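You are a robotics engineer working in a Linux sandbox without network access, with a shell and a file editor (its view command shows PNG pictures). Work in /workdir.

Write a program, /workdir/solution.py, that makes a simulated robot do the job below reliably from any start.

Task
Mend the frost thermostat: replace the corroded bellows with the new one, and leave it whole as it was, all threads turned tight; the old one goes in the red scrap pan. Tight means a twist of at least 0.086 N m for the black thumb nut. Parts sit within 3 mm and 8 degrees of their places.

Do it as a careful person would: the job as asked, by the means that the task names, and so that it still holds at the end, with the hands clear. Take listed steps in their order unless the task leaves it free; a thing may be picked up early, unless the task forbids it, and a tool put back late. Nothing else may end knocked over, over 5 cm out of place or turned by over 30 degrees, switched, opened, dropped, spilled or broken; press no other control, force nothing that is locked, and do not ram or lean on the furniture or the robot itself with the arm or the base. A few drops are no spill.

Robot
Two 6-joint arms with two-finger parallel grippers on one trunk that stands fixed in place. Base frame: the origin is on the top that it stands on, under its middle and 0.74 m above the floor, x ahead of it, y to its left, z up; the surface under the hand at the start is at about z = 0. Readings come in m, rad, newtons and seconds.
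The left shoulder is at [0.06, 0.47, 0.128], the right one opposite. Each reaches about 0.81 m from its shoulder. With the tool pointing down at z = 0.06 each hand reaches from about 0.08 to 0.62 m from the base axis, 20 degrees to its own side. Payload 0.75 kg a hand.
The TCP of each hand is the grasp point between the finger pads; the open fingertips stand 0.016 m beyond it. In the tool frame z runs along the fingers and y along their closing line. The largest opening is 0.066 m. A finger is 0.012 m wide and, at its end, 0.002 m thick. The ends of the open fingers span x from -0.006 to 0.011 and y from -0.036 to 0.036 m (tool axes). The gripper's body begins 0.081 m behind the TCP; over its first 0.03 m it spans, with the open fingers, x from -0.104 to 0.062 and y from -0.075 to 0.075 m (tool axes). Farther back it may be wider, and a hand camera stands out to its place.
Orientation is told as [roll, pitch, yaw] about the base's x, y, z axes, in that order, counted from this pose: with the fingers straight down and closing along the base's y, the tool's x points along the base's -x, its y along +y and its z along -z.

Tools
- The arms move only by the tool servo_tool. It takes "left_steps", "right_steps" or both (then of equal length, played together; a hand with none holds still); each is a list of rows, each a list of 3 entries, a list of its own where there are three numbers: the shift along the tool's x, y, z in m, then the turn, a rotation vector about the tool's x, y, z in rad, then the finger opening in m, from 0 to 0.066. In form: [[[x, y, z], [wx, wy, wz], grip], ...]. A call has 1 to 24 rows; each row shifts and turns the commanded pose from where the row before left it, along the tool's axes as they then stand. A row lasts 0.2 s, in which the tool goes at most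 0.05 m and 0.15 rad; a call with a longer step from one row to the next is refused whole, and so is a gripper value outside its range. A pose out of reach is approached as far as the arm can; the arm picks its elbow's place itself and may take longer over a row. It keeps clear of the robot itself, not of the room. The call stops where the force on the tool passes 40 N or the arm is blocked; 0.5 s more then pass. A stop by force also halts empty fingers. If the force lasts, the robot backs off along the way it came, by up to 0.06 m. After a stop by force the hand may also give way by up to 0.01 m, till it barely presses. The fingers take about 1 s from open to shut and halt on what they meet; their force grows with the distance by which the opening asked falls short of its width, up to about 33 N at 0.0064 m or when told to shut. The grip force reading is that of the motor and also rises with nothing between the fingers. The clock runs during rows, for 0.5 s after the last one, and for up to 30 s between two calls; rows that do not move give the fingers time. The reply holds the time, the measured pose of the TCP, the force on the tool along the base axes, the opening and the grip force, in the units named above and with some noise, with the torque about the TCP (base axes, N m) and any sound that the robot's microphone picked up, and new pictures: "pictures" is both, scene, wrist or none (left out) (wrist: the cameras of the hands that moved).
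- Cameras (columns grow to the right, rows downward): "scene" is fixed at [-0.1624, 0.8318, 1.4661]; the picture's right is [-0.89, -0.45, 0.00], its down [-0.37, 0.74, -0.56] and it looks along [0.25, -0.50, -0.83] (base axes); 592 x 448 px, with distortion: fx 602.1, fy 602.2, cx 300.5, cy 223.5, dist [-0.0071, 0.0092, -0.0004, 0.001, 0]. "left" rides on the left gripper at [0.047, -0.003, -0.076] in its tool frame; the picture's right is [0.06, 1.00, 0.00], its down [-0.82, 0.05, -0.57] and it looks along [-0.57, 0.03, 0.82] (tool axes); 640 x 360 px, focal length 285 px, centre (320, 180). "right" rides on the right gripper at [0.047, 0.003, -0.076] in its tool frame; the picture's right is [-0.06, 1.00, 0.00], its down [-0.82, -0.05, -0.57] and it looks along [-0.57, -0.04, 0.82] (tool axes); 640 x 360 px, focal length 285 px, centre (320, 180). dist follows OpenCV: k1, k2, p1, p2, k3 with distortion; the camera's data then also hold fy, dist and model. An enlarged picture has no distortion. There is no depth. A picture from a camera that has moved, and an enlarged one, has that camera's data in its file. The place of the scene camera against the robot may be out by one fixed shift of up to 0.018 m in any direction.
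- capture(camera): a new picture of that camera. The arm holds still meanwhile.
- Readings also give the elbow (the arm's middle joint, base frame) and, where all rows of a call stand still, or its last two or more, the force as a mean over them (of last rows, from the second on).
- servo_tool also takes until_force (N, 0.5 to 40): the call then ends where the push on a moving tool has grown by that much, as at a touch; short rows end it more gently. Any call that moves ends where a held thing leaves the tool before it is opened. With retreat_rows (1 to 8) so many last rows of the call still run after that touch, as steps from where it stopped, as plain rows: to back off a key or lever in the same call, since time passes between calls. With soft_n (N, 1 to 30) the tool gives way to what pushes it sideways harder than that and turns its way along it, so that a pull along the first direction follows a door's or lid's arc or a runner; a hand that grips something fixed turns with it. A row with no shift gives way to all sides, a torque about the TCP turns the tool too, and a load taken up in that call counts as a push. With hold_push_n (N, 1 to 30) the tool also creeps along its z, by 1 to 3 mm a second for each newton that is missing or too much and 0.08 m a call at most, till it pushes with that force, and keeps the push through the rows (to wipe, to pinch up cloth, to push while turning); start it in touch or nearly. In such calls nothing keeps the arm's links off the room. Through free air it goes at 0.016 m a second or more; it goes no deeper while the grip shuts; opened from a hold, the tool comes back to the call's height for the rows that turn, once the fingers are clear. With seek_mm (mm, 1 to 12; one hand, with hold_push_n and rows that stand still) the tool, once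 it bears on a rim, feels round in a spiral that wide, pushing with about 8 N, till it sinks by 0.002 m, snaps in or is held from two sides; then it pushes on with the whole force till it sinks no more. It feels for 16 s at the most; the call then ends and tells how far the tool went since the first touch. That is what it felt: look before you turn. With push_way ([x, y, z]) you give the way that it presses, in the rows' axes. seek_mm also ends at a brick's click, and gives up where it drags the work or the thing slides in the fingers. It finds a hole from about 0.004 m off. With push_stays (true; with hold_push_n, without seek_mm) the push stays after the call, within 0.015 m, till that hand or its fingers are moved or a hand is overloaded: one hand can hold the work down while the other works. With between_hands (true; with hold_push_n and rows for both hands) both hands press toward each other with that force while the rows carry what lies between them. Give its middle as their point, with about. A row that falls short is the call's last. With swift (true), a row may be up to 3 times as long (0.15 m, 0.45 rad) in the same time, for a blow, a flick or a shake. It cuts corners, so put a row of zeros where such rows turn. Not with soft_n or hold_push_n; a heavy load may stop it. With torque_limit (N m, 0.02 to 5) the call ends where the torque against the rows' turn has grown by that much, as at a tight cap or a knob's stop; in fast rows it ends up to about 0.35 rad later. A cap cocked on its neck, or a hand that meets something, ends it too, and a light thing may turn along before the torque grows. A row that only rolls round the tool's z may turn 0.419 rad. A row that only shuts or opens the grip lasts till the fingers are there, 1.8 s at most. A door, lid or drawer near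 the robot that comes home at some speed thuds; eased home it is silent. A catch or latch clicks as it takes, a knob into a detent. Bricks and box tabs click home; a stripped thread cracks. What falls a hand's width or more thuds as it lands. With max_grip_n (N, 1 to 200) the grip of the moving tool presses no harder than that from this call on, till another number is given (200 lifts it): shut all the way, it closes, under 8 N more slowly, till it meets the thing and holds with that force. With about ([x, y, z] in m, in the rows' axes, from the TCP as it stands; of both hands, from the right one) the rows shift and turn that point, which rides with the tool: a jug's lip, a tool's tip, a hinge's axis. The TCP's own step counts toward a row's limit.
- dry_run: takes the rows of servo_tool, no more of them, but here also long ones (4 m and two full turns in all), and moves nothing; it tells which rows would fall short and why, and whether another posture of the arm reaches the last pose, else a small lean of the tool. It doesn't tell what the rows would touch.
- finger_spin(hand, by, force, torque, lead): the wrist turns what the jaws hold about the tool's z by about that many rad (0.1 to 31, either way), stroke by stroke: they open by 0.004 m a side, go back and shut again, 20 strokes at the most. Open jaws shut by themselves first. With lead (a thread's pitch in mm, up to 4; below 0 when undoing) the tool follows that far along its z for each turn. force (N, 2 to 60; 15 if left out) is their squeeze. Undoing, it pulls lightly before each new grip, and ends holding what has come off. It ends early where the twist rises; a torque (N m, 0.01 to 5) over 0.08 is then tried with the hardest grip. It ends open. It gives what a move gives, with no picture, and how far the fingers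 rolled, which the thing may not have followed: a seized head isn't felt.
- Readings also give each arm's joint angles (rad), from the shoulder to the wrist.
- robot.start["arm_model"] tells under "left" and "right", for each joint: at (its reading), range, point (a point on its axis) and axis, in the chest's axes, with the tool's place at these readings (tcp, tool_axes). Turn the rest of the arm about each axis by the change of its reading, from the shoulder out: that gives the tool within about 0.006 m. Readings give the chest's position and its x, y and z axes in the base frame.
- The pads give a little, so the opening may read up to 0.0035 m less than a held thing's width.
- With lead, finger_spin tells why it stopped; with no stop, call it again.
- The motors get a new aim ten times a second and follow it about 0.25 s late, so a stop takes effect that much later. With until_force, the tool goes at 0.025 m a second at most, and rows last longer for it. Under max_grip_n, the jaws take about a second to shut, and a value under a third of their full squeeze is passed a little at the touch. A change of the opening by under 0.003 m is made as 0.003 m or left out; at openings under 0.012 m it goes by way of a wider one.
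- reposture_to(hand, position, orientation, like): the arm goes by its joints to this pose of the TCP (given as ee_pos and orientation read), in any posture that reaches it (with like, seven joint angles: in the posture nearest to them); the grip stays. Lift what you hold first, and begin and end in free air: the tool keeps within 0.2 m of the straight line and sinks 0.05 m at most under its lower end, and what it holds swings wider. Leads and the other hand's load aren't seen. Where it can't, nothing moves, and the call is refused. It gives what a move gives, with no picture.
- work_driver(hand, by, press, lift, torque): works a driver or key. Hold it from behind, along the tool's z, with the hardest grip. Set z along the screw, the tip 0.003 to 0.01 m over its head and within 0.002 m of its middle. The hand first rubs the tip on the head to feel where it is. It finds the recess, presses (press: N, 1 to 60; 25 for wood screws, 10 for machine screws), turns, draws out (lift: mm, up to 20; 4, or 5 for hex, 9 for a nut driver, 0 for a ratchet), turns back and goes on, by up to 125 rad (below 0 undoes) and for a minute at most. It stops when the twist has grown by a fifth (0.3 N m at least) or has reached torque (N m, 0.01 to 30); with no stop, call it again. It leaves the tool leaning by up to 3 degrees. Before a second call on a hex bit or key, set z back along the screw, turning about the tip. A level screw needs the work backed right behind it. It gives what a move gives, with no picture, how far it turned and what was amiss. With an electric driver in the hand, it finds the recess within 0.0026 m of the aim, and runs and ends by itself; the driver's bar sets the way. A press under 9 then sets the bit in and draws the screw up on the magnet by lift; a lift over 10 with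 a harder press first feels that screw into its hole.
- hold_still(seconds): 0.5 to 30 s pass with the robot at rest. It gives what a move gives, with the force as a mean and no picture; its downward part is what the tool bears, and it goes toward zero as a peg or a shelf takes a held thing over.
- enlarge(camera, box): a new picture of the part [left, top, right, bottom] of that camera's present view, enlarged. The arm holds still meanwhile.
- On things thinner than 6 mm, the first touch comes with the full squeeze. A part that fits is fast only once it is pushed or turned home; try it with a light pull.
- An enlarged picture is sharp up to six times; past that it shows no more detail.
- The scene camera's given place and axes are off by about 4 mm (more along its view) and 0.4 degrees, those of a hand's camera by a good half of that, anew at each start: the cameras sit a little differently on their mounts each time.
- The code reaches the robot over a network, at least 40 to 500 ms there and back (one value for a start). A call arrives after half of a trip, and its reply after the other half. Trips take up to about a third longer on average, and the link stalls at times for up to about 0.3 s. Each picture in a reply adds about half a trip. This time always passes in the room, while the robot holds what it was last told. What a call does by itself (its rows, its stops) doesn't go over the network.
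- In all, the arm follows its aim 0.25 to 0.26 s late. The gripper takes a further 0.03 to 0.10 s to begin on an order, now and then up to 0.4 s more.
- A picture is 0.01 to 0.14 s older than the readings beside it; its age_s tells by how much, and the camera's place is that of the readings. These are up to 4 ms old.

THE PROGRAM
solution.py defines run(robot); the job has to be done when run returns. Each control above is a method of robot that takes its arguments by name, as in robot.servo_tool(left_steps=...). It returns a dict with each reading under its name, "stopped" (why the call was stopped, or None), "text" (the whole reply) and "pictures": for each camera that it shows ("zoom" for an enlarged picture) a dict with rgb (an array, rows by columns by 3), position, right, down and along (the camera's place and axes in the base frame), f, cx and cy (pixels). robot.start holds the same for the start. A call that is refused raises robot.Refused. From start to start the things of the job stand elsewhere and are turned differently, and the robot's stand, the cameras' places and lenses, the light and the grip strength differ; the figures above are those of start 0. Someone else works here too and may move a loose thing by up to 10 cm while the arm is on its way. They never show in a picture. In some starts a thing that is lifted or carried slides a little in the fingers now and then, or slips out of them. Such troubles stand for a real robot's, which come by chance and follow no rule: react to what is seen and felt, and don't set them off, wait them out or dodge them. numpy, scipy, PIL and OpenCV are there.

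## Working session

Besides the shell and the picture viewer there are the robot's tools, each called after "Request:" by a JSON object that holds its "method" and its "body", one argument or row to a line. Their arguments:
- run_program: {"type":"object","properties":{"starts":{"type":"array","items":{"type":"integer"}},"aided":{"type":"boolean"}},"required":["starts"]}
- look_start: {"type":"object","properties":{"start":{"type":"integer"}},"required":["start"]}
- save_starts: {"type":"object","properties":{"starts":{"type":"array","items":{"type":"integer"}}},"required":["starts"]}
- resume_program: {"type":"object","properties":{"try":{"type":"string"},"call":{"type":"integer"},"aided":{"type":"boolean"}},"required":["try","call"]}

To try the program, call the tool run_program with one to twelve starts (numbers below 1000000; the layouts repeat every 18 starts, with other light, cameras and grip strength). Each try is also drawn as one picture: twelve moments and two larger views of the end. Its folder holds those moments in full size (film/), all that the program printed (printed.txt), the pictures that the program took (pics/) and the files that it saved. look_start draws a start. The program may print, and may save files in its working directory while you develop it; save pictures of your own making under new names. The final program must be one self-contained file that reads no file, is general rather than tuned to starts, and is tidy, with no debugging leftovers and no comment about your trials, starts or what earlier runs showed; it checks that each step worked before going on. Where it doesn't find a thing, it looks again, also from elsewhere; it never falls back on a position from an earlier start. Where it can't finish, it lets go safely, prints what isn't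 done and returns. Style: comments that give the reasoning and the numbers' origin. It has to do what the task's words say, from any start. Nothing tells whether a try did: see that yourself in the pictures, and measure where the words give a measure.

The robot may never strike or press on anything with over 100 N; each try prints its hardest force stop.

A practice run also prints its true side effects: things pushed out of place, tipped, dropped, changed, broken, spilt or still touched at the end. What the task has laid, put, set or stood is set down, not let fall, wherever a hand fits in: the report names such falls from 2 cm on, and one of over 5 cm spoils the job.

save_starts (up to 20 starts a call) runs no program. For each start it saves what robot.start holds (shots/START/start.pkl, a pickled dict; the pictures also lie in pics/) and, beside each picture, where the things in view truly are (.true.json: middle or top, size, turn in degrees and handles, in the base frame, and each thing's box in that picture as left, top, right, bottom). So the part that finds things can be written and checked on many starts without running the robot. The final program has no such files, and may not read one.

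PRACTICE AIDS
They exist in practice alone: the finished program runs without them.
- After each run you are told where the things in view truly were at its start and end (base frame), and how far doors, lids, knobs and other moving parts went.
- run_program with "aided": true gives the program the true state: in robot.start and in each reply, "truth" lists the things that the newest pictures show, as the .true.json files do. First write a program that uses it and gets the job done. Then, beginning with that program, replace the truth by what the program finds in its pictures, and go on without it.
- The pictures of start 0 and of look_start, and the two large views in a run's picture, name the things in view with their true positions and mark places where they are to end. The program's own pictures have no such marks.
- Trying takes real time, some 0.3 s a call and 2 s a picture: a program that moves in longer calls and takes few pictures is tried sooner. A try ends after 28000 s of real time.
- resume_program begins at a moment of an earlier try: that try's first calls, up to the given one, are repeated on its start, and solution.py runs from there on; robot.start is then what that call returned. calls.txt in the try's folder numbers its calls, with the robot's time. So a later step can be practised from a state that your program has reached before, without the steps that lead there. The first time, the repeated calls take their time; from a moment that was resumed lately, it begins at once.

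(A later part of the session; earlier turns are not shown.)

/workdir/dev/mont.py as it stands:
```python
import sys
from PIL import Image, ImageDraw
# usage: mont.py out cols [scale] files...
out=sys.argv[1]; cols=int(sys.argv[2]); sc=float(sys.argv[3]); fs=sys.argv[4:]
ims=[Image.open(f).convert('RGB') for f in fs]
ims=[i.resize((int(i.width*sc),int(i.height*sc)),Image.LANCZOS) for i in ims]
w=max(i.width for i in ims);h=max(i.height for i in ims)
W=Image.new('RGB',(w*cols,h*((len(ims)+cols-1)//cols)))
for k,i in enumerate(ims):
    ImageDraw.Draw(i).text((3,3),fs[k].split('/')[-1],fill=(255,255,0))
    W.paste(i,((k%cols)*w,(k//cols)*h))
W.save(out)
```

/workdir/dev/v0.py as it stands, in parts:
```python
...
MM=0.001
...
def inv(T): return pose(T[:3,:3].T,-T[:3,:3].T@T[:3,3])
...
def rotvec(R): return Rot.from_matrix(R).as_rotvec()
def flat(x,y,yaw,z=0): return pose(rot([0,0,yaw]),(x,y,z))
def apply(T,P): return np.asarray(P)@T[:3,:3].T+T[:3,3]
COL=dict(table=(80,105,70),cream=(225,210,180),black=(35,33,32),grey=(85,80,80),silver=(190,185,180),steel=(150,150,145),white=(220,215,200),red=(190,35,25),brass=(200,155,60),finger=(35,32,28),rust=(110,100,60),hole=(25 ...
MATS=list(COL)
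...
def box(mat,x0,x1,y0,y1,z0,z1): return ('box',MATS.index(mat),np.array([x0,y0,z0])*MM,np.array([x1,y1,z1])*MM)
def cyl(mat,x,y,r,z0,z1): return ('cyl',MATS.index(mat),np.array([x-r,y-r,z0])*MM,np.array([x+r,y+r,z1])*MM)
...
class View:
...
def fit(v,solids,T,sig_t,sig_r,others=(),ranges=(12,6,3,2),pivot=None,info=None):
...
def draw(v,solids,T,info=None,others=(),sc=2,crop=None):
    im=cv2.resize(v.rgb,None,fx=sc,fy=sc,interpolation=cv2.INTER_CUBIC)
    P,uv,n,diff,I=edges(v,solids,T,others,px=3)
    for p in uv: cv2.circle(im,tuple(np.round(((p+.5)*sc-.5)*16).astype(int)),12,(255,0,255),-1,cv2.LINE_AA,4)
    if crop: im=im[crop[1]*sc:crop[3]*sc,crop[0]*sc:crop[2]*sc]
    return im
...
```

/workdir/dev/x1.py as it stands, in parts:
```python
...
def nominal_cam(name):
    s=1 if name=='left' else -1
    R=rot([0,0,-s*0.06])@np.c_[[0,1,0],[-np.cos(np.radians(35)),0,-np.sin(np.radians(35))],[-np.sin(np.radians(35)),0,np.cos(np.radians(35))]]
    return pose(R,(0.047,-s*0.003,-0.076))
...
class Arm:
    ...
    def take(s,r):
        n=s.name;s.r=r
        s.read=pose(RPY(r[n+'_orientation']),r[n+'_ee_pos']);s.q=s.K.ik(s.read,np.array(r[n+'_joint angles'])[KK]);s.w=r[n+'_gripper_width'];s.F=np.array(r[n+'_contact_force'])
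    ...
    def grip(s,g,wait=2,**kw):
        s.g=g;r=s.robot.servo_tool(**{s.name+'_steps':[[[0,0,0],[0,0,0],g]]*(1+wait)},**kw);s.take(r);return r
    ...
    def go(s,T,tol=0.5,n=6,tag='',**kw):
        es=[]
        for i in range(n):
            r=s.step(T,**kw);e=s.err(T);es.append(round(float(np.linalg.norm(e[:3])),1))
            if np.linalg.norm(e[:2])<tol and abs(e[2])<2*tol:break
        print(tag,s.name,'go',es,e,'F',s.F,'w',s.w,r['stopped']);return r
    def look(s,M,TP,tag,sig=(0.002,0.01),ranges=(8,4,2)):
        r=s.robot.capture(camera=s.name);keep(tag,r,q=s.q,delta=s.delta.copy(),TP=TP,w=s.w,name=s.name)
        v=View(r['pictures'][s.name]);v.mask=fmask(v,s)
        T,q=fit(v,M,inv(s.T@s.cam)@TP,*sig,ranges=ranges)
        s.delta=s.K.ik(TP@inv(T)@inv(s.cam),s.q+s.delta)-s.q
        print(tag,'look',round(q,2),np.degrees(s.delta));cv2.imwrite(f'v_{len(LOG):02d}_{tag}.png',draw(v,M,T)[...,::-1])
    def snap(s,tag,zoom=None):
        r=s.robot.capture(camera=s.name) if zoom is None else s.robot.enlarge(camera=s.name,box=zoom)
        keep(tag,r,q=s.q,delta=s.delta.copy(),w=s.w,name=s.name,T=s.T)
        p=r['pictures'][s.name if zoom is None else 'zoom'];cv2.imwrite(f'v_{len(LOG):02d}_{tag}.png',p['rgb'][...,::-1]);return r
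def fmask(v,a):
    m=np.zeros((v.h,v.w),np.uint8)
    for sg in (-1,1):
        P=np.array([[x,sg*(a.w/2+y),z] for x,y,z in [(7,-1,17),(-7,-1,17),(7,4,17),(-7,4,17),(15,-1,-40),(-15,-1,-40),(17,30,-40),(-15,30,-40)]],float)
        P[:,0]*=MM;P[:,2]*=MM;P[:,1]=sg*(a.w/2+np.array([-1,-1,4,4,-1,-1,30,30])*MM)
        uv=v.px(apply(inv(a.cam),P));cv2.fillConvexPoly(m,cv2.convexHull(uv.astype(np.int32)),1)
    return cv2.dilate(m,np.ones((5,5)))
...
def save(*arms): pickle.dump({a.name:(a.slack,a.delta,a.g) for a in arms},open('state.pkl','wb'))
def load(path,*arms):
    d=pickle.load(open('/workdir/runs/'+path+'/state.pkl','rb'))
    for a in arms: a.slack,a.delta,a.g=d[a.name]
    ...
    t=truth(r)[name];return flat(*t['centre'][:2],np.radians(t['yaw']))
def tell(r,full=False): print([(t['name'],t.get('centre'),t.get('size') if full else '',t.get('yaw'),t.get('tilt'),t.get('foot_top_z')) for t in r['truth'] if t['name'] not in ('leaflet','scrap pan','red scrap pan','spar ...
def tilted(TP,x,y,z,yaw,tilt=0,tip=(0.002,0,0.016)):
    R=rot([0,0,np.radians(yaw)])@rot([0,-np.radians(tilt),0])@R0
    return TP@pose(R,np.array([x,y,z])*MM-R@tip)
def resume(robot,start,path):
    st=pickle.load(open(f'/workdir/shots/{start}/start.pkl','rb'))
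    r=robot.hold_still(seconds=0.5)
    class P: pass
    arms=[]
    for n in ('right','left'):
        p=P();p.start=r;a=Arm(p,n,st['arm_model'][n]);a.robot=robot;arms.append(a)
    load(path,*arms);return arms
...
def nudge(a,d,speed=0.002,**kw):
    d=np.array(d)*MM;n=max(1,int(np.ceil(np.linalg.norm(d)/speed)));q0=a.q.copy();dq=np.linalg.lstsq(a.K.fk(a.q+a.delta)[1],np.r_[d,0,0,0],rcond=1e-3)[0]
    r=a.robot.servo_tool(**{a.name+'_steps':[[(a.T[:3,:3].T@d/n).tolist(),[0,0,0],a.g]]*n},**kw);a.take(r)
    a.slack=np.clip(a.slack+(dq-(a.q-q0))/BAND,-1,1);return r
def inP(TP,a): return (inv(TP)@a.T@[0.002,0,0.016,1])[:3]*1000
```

Request:
{"method": "resume_program", "body": {
  "try": "013_start13",
  "call": 112,
  "aided": true
}}

```text
start 13: the program ran to its end; ended at 176 s after 42 calls; force stops 0; side effects: none; picture: runs/014_start13/film.png
truly, at the start (base frame, m): thermostat wall plate middle [0.26, -0.099, 0.025], turned -76.0 degrees; new bellows middle [0.159, 0.18, 0.015], turned -76.0 degrees; vented cover middle [0.26, -0.099, 0.034], turned -76.0 degrees; temperature knob middle [0.262, -0.107, 0.067], turned -76.0 degrees; red scrap pan top [0.24, -0.32, 0.004], turned -90.0 degrees; scrap pan middle [0.24, -0.32, 0.015], turned -90.0 degrees; leaflet middle [0.477, -0.041, 0.133], turned -85.0 degrees
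truly, at the end (base frame, m): thermostat wall plate middle [0.257, -0.104, 0.025], turned -74.0 degrees; new bellows middle [0.159, 0.18, 0.015], turned -76.0 degrees; switch bridge middle [0.259, -0.112, 0.05], turned -74.0 degrees; black thumb nut middle [0.249, -0.075, 0.046], turned -74.0 degrees; black thumb nut middle [0.27, -0.148, 0.046], turned -74.0 degrees; vented cover middle [0.103, -0.145, 0.024], turned -75.0 degrees; temperature knob middle [0.191, -0.157, 0.01], turned -76.0 degrees; corroded bellows middle [0.26, -0.112, 0.022], turned -75.0 degrees; red scrap pan top [0.24, -0.32, 0.004], turned -90.0 degrees; leaflet middle [0.477, -0.041, 0.133], turned -85.0 degrees; scrap pan middle [0.24, -0.32, 0.015], turned -90.0 degrees; spares tray middle [0.159, 0.18, 0.012], turned -76.0 degrees
[16.92 -0.01 47.78]
[('thermostat wall plate', [0.257, -0.104, 0.025], '', -74.0, 0, [0.0, 0.049]), ('switch bridge', [0.259, -0.112, 0.05], '', -74.0, 0, [0.033, 0.068]), ('vented cover', [0.258, -0.102, 0.052], '', -75.0, 4, [0.025, 0.08]), ('temperature knob', [0.191, -0.157, 0.01], '', -76.0, 0, [0.0, 0.019])]
 right go [11.1] [-1.02  2.86 10.72  0.83 -0.64  0.2 ] F [ 4.9  6.6 -5.1] w 0.0552 None
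 right go [7.5] [ 0.1  -1.27  7.38  1.15 -0.53 -0.33] F [-0.5  1.  -8.4] w 0.0552 None
[('thermostat wall plate', [0.257, -0.104, 0.025], '', -74.0, 0, [0.0, 0.049]), ('switch bridge', [0.259, -0.112, 0.05], '', -74.0, 0, [0.033, 0.068]), ('vented cover', [0.26, -0.11, 0.115], '', -76.0, 2, [0.089, 0.141]), ('temperature knob', [0.191, -0.157, 0.01], '', -76.0, 0, [0.0, 0.019])]
 right go [9.6] [ 4.74 -0.66  8.28  1.43 -1.57 -0.29] F [ 4.7 10.6  1.2] w 0.0552 None
 right go [9.5, 1.8] [-1.12  0.65 -1.3  -0.08 -0.06  0.12] F [-1.6  0.4  4.5] w 0.0552 None
[-0.4 -0.9 14.2]
 right go [2.2, 1.0] [-0.56  0.85 -0.2  -0.15  0.13  0.07] F [-6.5 -6.6  0.8] w 0.066 None
 right go [2.7, 1.2] [ 1.15  0.39  0.02 -0.01 -0.35 -0.03] F [-4.9 -9.4 -1.4] w 0.066 None
 right go [1.0] [-0.78  0.09 -0.56 -0.58  0.34  0.05] F [ -6.2 -10.   -1.3] w 0.066 None
 right go [2.5, 0.2] [-0.11 -0.19 -0.1   0.06 -0.43  0.13] F [ 3.8 12.9 -2.1] w 0.066 None
 right go [12.3, 11.0] [ -5.92  -2.08  -9.05 -16.59  -3.5   64.5 ] F [ -5.8 -12.5  -2.3] w 0.066 None
 right go [11.8, 1.7] [ 0.47  1.41 -0.91 -0.05  0.23  0.03] F [-0.3  1.3 -7.6] w 0.066 None
[('thermostat wall plate', [0.257, -0.104, 0.025], [0.124, 0.056, 0.049], -74.0, 0, [0.0, 0.049]), ('switch bridge', [0.259, -0.112, 0.05], [0.094, 0.024, 0.035], -74.0, 0, [0.033, 0.068]), ('black thumb nut', [0.249, -0.075, 0.046], [0.016, 0.016, 0.01], -74.0, 0, [0.041, 0.051]), ('black thumb nut', [0.27, -0.148, 0.046], [0.016, 0.016, 0.01], -74.0, 0, [0.041, 0.051]), ('vented cover', [0.103, -0.145, 0.024], [0.124, 0.056, 0.047], -75.0, 0, [0.0, 0.047]), ('temperature knob', [0.191, -0.157, 0.01], [0.044, 0.044, 0.019], -76.0, 0, [0.0, 0.019]), ('corroded bellows', [0.26, -0.112, 0.022], [0.038, 0.038, 0.021], -75.0, 0, [0.011, 0.032])]
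 right go [4.6, 4.7] [ 1.63  2.55  3.62  0.29 -0.54 -0.24] F [ 7.2 11.8  0.3] w 0.066 None
```

```bash
cd /workdir; d=$(ls -d runs/*_start13* | tail -1); echo $d; python3 dev/mont.py /tmp/m0.png 2 1.3 $d/v_*inz*
```

```text
runs/014_start13
```

View /tmp/m0.png

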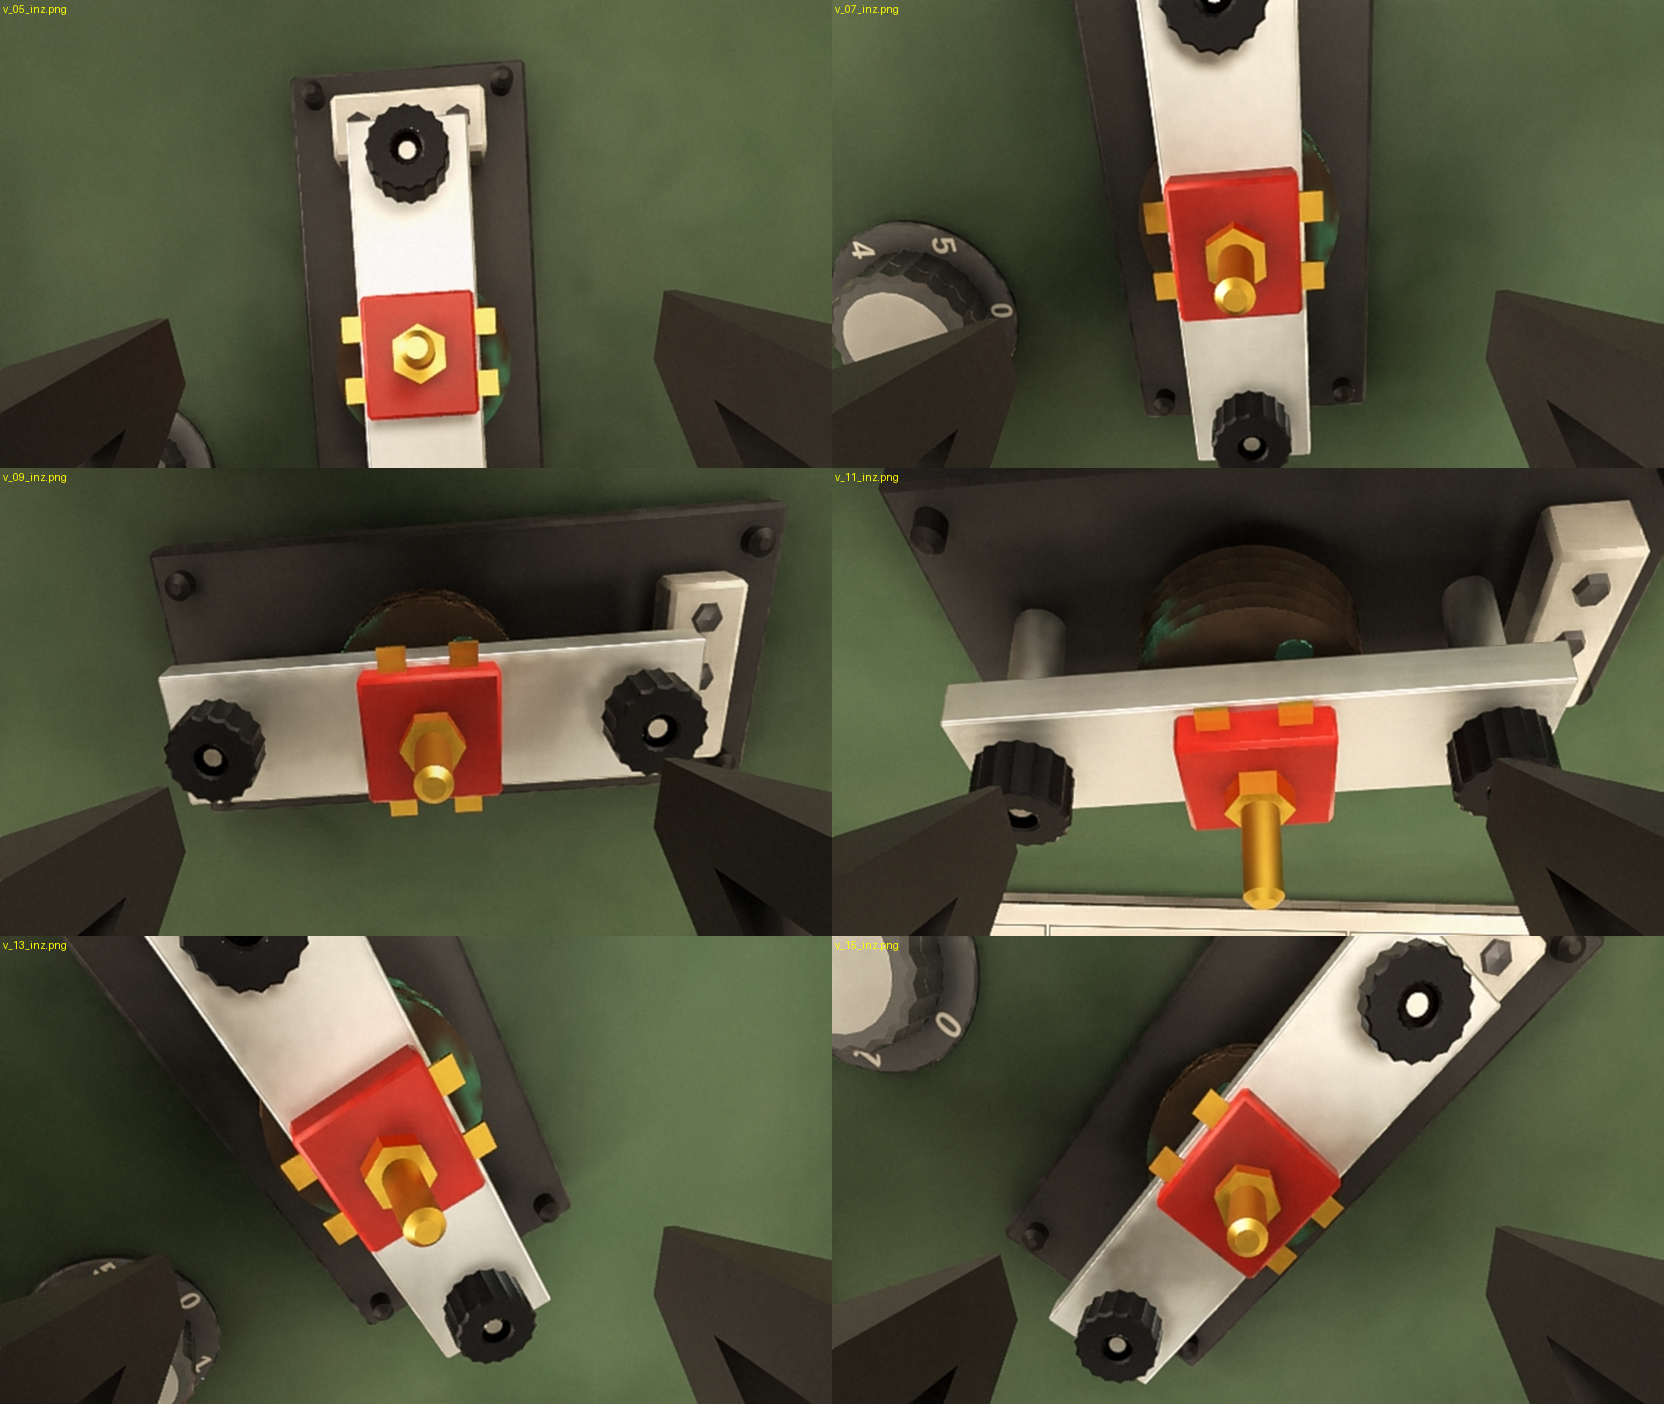

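```bash
cd /workdir
cat > dev/m0.py <<'E'
PAR=dict(tx0=-56.,tx1=-42.,ty=17.,tz=23.,px=56.5,py=22.5,pr=2.5,pz=14.5,postr=4.5,studr=2.5,barz0=35.,barz1=41.,rx=12.,ry=11.,rz=48.,hr=5.,hz=52.,nr=7.7,nh=3.,spr=3.,ringr=11.,ringi=8.,ringz=13.,br=19.,bz0=14.,bz1=30.,hole=3.,pl=62.,pw=28.,ph=10.,bl=47.,bw=12.,nz=51.)
def models(P):
    g=type('P',(),P)
    plate=[box('black',-g.pl,g.pl,-g.pw,g.pw,0,g.ph),box('white',g.tx0,g.tx1,-g.ty,g.ty,10,g.tz)]+[cyl('steel',x,0,g.postr,10,35) for x in (-30,46)]+[cyl('steel',x,0,g.studr,35,48.5) for x in (-30,46)]
    bridge=[box('steel',8-g.bl,8+g.bl,-g.bw,g.bw,g.barz0,g.barz1),box('red',8-g.rx,8+g.rx,-g.ry,g.ry,g.barz1,g.rz),cyl('brass',8,0,g.hr,g.rz,g.hz),cyl('brass',8,0,g.spr,g.hz,67)]
    nuts=[cyl('black',x,0,g.nr,41,g.nz) for x in (-30,46)]
    old=[cyl('rust',8,0,g.br,g.bz0,g.bz1)]
    return plate,bridge,nuts,old
PLATE,BRIDGE,NUTS,OLD=models(PAR)
E
sed -i "s/rust=(110,100,60)/rust=(75,55,35)/; s/steel=(150,150,145)/steel=(190,185,175)/; s/black=(35,33,32)/black=(42,38,35)/" dev/v0.py
cat > dev/t3.py <<'E'
for f in ('v0','x1','m0'):exec(open(f'/workdir/dev/{f}.py').read())
L=pickle.load(open('runs/014_start13/log.pkl','rb'));TP=flat(0.257,-0.104,np.radians(-74))
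class A:cam=nominal_cam('right');w=.066
ims=[];M=PLATE+BRIDGE+NUTS+OLD
for tag,r,kw in L:
    if tag!='inz':continue
    v=View(r['pictures']['zoom']);v.mask=fmask(v,A);T0=inv(kw['T']@A.cam)@TP;info={}
    T,q=fit(v,M,T0,.003,.02,ranges=(24,12,6,3),info=info);print(q,(inv(T0)@T)[:3,3]*1000,np.degrees(rotvec((inv(T0)@T)[:3,:3])))
    ims.append(draw(v,M,T,sc=1))
cv2.imwrite('/tmp/m0.png',np.vstack([np.hstack(ims[i:i+2]) for i in (0,2)])[...,::-1])
E
python3 dev/t3.py
```

```text
0.6045478272573238 [ 0.76  0.34 -0.64] [-0.07 -0.42 -0.43]
0.5313793839328413 [ 0.4   1.06 -0.35] [ 0.09  0.36 -0.24]
0.44500125615160263 [ 0.74  0.58 -0.96] [-0.13 -0.31 -0.43]
0.364619213696445 [ 1.7   2.18 -1.01] [ 0.46  0.07 -0.09]
0.49142780402481023 [ 1.57  1.32 -0.52] [ 0.25  0.31 -0.12]
0.6097512606133031 [ 0.37  0.19 -0.73] [-0.43  0.24 -0.19]
```

View /tmp/m0.png

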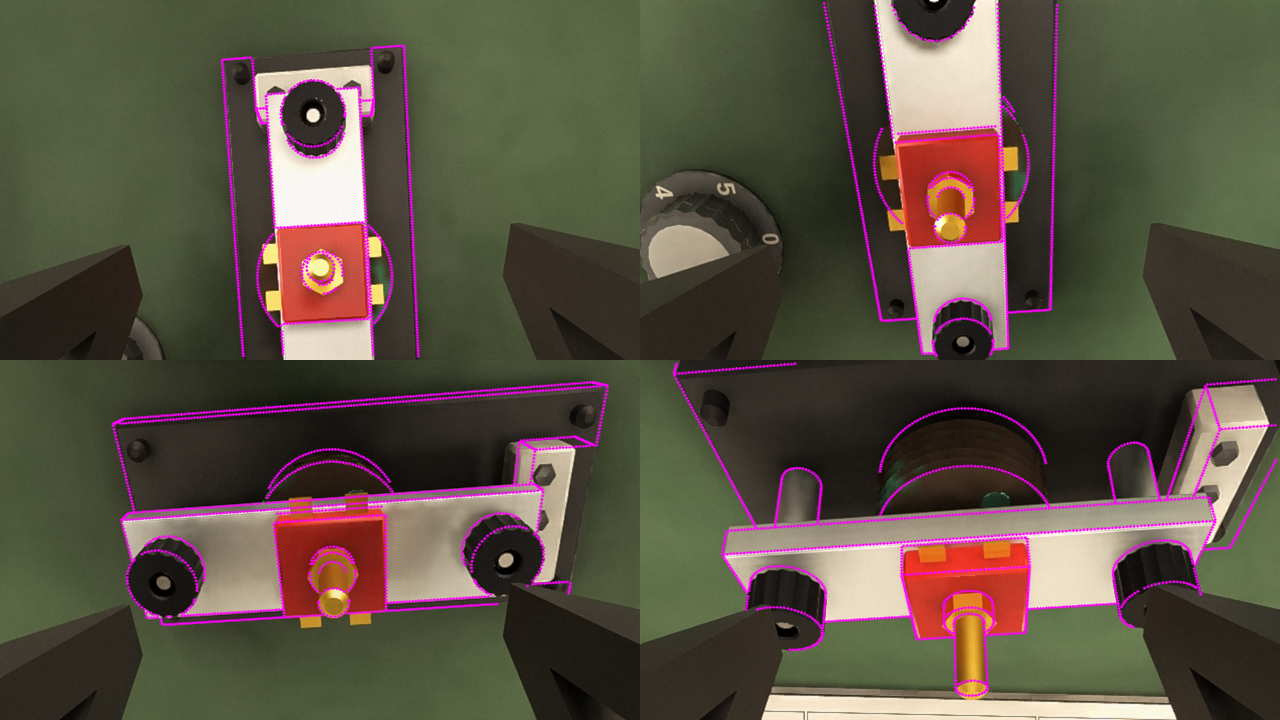

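```bash
cd /workdir; cat >> dev/x1.py <<'E'
def roll(a,ang,step=0.3,dz=0,**kw):
    n=max(1,int(np.ceil(abs(ang)/step)))
    r=a.robot.servo_tool(**{a.name+'_steps':[[[0,0,dz*MM/n],[0,0,ang/n],a.g]]*n},**kw);a.take(r);return r
def brief(r): return ' | '.join(l for l in r['text'].split('\n') if not l.startswith(('left_','right_','chest','t:')))
E
cat > dev/e12.py <<'E'
def run(robot):
    a,b=resume(robot,13,'014_start13');TP=flat(0.257,-0.104,np.radians(-74));M=PLATE+BRIDGE+NUTS+OLD
    tip=(0,0,0.016)
    a.grip(.03,wait=0)
    a.go(tilted(TP,46,0,65,30,0,tip),tol=.7,n=3);a.look(M,TP,'n')
    a.go(tilted(TP,46,0,55,30,0,tip),tol=.4,n=5);a.look(M,TP,'n')
    a.go(tilted(TP,46,0,44,30,0,tip),tol=.4,n=5,speed=.005);a.look(M,TP,'n')
    r=a.grip(0,max_grip_n=200);print(a.w,r['right_grip_force']);a.snap('g',[240,70,400,160])
    nudge(a,[0,0,-12]);print(a.F,inP(TP,a))
    for i in range(4):
        r=roll(a,-0.3,.1);print(a.F,r['right_torque'],inP(TP,a),a.w,brief(r));tell(a.snap('r'))
    nudge(a,[0,0,8])
    for i in range(3):
        r=robot.finger_spin(hand='right',by=-6.28,lead=-1.0);a.take(r);print(r['t'],a.F,inP(TP,a),a.w,brief(r));tell(a.snap('r'))
    save(a,b)
E
cat dev/v0.py dev/x1.py dev/m0.py dev/e12.py > solution.py; tail -1 runs/014_start13/calls.txt
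sed -i "s/'spares tray','new bellows')/'spares tray','new bellows')+HIDE/; s/^LOG=\[\]/LOG=[];HIDE=('vented cover','temperature knob')/" dev/x1.py; cat dev/v0.py dev/x1.py dev/m0.py dev/e12.py > solution.py
```

```text
154 175.8 s servo_tool
```

Request:
{"method": "resume_program", "body": {
  "try": "014_start13",
  "call": 154,
  "aided": true
}}

```text
start 13: the program ran to its end; ended at 262 s after 35 calls; force stops 0; side effects: fr bridge is still touched; fr nut1 is still touched; picture: runs/015_start13/film.png
truly, at the start (base frame, m): thermostat wall plate middle [0.26, -0.099, 0.025], turned -76.0 degrees; new bellows middle [0.159, 0.18, 0.015], turned -76.0 degrees; vented cover middle [0.26, -0.099, 0.034], turned -76.0 degrees; temperature knob middle [0.262, -0.107, 0.067], turned -76.0 degrees; red scrap pan top [0.24, -0.32, 0.004], turned -90.0 degrees; scrap pan middle [0.24, -0.32, 0.015], turned -90.0 degrees; leaflet middle [0.477, -0.041, 0.133], turned -85.0 degrees
truly, at the end (base frame, m): thermostat wall plate middle [0.307, -0.163, 0.025], turned 152.0 degrees; new bellows middle [0.159, 0.18, 0.015], turned -76.0 degrees; switch bridge middle [0.299, -0.159, 0.051], turned 152.0 degrees; black thumb nut middle [0.333, -0.177, 0.046], turned 152.0 degrees; black thumb nut middle [0.266, -0.141, 0.046], turned 153.0 degrees; vented cover middle [0.103, -0.145, 0.024], turned -75.0 degrees; temperature knob middle [0.392, -0.197, 0.01], turned -15.0 degrees; corroded bellows middle [0.3, -0.159, 0.022], turned 158.0 degrees; red scrap pan top [0.243, -0.33, 0.004], turned -89.0 degrees; scrap pan middle [0.243, -0.33, 0.015], turned -89.0 degrees; leaflet middle [0.486, -0.039, 0.133], turned -83.0 degrees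; spares tray middle [0.159, 0.18, 0.012], turned -76.0 degrees
w a turn about the tool's z of: [1.745, -4.189]
[('thermostat wall plate', [0.236, -0.115, 0.025], '', -38.0, 0, [0.0, 0.049]), ('switch bridge', [0.243, -0.12, 0.05], '', -38.0, 0, [0.033, 0.068]), ('black thumb nut', [0.273, -0.143, 0.046], '', -37.0, 0, [0.041, 0.051]), ('corroded bellows', [0.243, -0.12, 0.022], '', -38.0, 0, [0.011, 0.032])]
[3.7 6.  5.8] [-0.39, 0.35, -0.18] [40.96  1.34 45.08] 0.0139 right joints allow a turn about the tool's z of: [2.094, -3.84]
[('thermostat wall plate', [0.23, -0.127, 0.025], '', -20.0, 0, [0.0, 0.049]), ('switch bridge', [0.237, -0.129, 0.05], '', -20.0, 0, [0.033, 0.068]), ('black thumb nut', [0.273, -0.143, 0.046], '', -20.0, 0, [0.041, 0.051]), ('corroded bellows', [0.238, -0.129, 0.022], '', -21.0, 0, [0.011, 0.032])]
[3.1 4.8 5.8] [-0.25, 0.28, -0.24] [41.85  1.25 44.96] 0.0139 right joints allow a turn about the tool's z of: [2.443, -3.665]
[('thermostat wall plate', [0.227, -0.14, 0.025], '', -3.0, 0, [0.0, 0.049]), ('switch bridge', [0.235, -0.14, 0.05], '', -4.0, 0, [0.033, 0.068]), ('black thumb nut', [0.273, -0.143, 0.046], '', -3.0, 0, [0.041, 0.051]), ('corroded bellows', [0.235, -0.14, 0.022], '', -4.0, 0, [0.011, 0.032])]
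256.9 [-1.2 -2.7 -1.3] [40.47 -4.76 42.42] 0.0226 fingers rolled: -3.316 | strokes: 2 | stopped: the grip shut on nothing
[('thermostat wall plate', [0.311, -0.139, 0.025], '', -171.0, 0, [0.0, 0.049]), ('switch bridge', [0.303, -0.141, 0.05], '', -171.0, 0, [0.033, 0.068]), ('black thumb nut', [0.265, -0.147, 0.046], '', -170.0, 0, [0.041, 0.051]), ('corroded bellows', [0.303, -0.141, 0.022], '', -171.0, 0, [0.011, 0.032])]
259.4 [-1.2 -2.1  0.1] [40.38 -4.73 42.52] 0.0218 fingers rolled: 0.0 | strokes: 0 | stopped: the jaws are shut, and hold nothing
[('thermostat wall plate', [0.311, -0.14, 0.025], '', -171.0, 0, [0.0, 0.049]), ('switch bridge', [0.303, -0.141, 0.051], '', -171.0, 0, [0.033, 0.068]), ('black thumb nut', [0.265, -0.147, 0.046], '', -170.0, 0, [0.041, 0.051]), ('corroded bellows', [0.303, -0.141, 0.022], '', -172.0, 0, [0.011, 0.032])]
261.9 [0.  1.4 2. ] [40.31 -4.84 42.53] 0.0218 fingers rolled: 0.0 | strokes: 0 | stopped: the jaws are shut, and hold nothing
[('thermostat wall plate', [0.311, -0.14, 0.025], '', -172.0, 0, [0.0, 0.049]), ('switch bridge', [0.303, -0.141, 0.051], '', -172.0, 0, [0.033, 0.068]), ('black thumb nut', [0.265, -0.146, 0.046], '', -171.0, 0, [0.041, 0.051]), ('corroded bellows', [0.303, -0.141, 0.022], '', -172.0, 0, [0.011, 0.032])]
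```

```bash
cd /workdir; d=$(ls -d runs/*_start13* | tail -1); echo $d; grep -v "^\[(" $d/printed.txt | head -13; python3 dev/mont.py /tmp/m0.png 2 1 $d/v_04* $d/v_11*
```

```text
runs/015_start13
 right go [2.0, 0.5] [-0.07 -0.46 -0.1   0.05  0.19  0.43] F [ 5.4 10.2 -2.4] w 0.0301 None
n look 0.61 [ 0.06 -0.95  0.62  1.67 -1.21 -1.5 ]
 right go [1.7, 2.9, 2.2, 2.1, 1.3] [-1.16  0.52  0.13  0.08 -0.08  0.14] F [-0.9 -1.1 -8. ] w 0.0301 None
n look 0.57 [ 0.11 -0.95  0.61  1.56 -1.2  -1.47]
 right go [2.5, 1.0, 1.4, 1.5, 0.7] [-0.02  0.6   0.43  0.06 -0.14 -0.17] F [-1.6 -2.1 -7.1] w 0.0301 None
n look 0.54 [ 0.13 -1.06  0.7   1.57 -1.3  -1.49]
0.0139 33.0
[ 3.7  7.3 10. ] [40.51  3.11 45.19]
[1.  2.3 2.5] [0.12, -0.09, -0.09] [39.4   2.43 45.25] 0.0139 right joints allow a turn about the tool's z of: [1.571, -4.538]
[2.4 5.7 4.8] [-0.33, 0.36, -0.16] [40.53  1.6  45.1 ] 0.0139 right joints allow a turn about the tool's z of: [1.745, -4.189]
[3.7 6.  5.8] [-0.39, 0.35, -0.18] [40.96  1.34 45.08] 0.0139 right joints allow a turn about the tool's z of: [2.094, -3.84]
[3.1 4.8 5.8] [-0.25, 0.28, -0.24] [41.85  1.25 44.96] 0.0139 right joints allow a turn about the tool's z of: [2.443, -3.665]
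256.9 [-1.2 -2.7 -1.3] [40.47 -4.76 42.42] 0.0226 fingers rolled: -3.316 | strokes: 2 | stopped: the grip shut on nothing
```

View /tmp/m0.png

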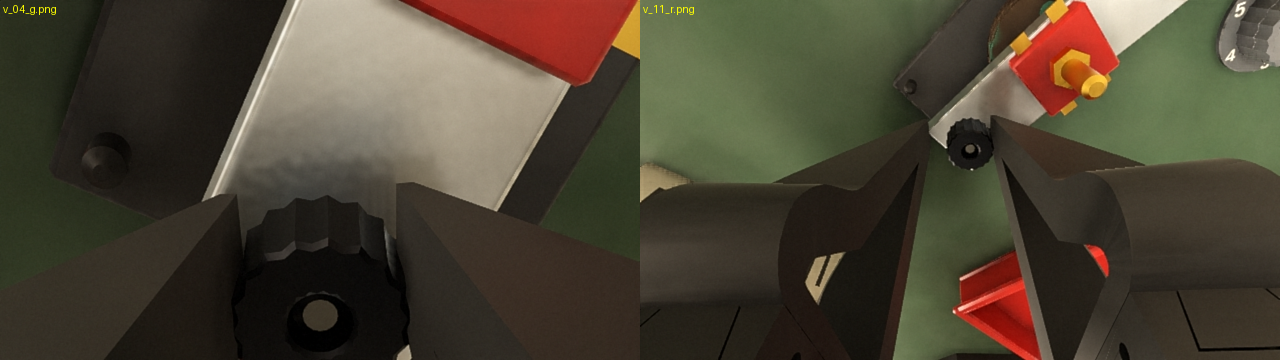

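```bash
cd /workdir; ls; ls dev runs src
```

```text
dev
pics
runs
shots
solution.py
src
start0
dev:
e1.py
e10.py
e11.py
e12.py
e2.py
e3.py
e4.py
e5.py
e6.py
e7.py
e8.py
e9.py
m0.py
mont.py
plot.py
t1.py
t2.py
t3.py
v0.py
x0.py
x1.py

runs:
002_start1
003_start16
004_start16
005_start13
005_start16
006_start16
007_start13
008_start13
009_start13
010_start13
011_start13
012_start13
013_start13
014_start13
015_start13

src:
```

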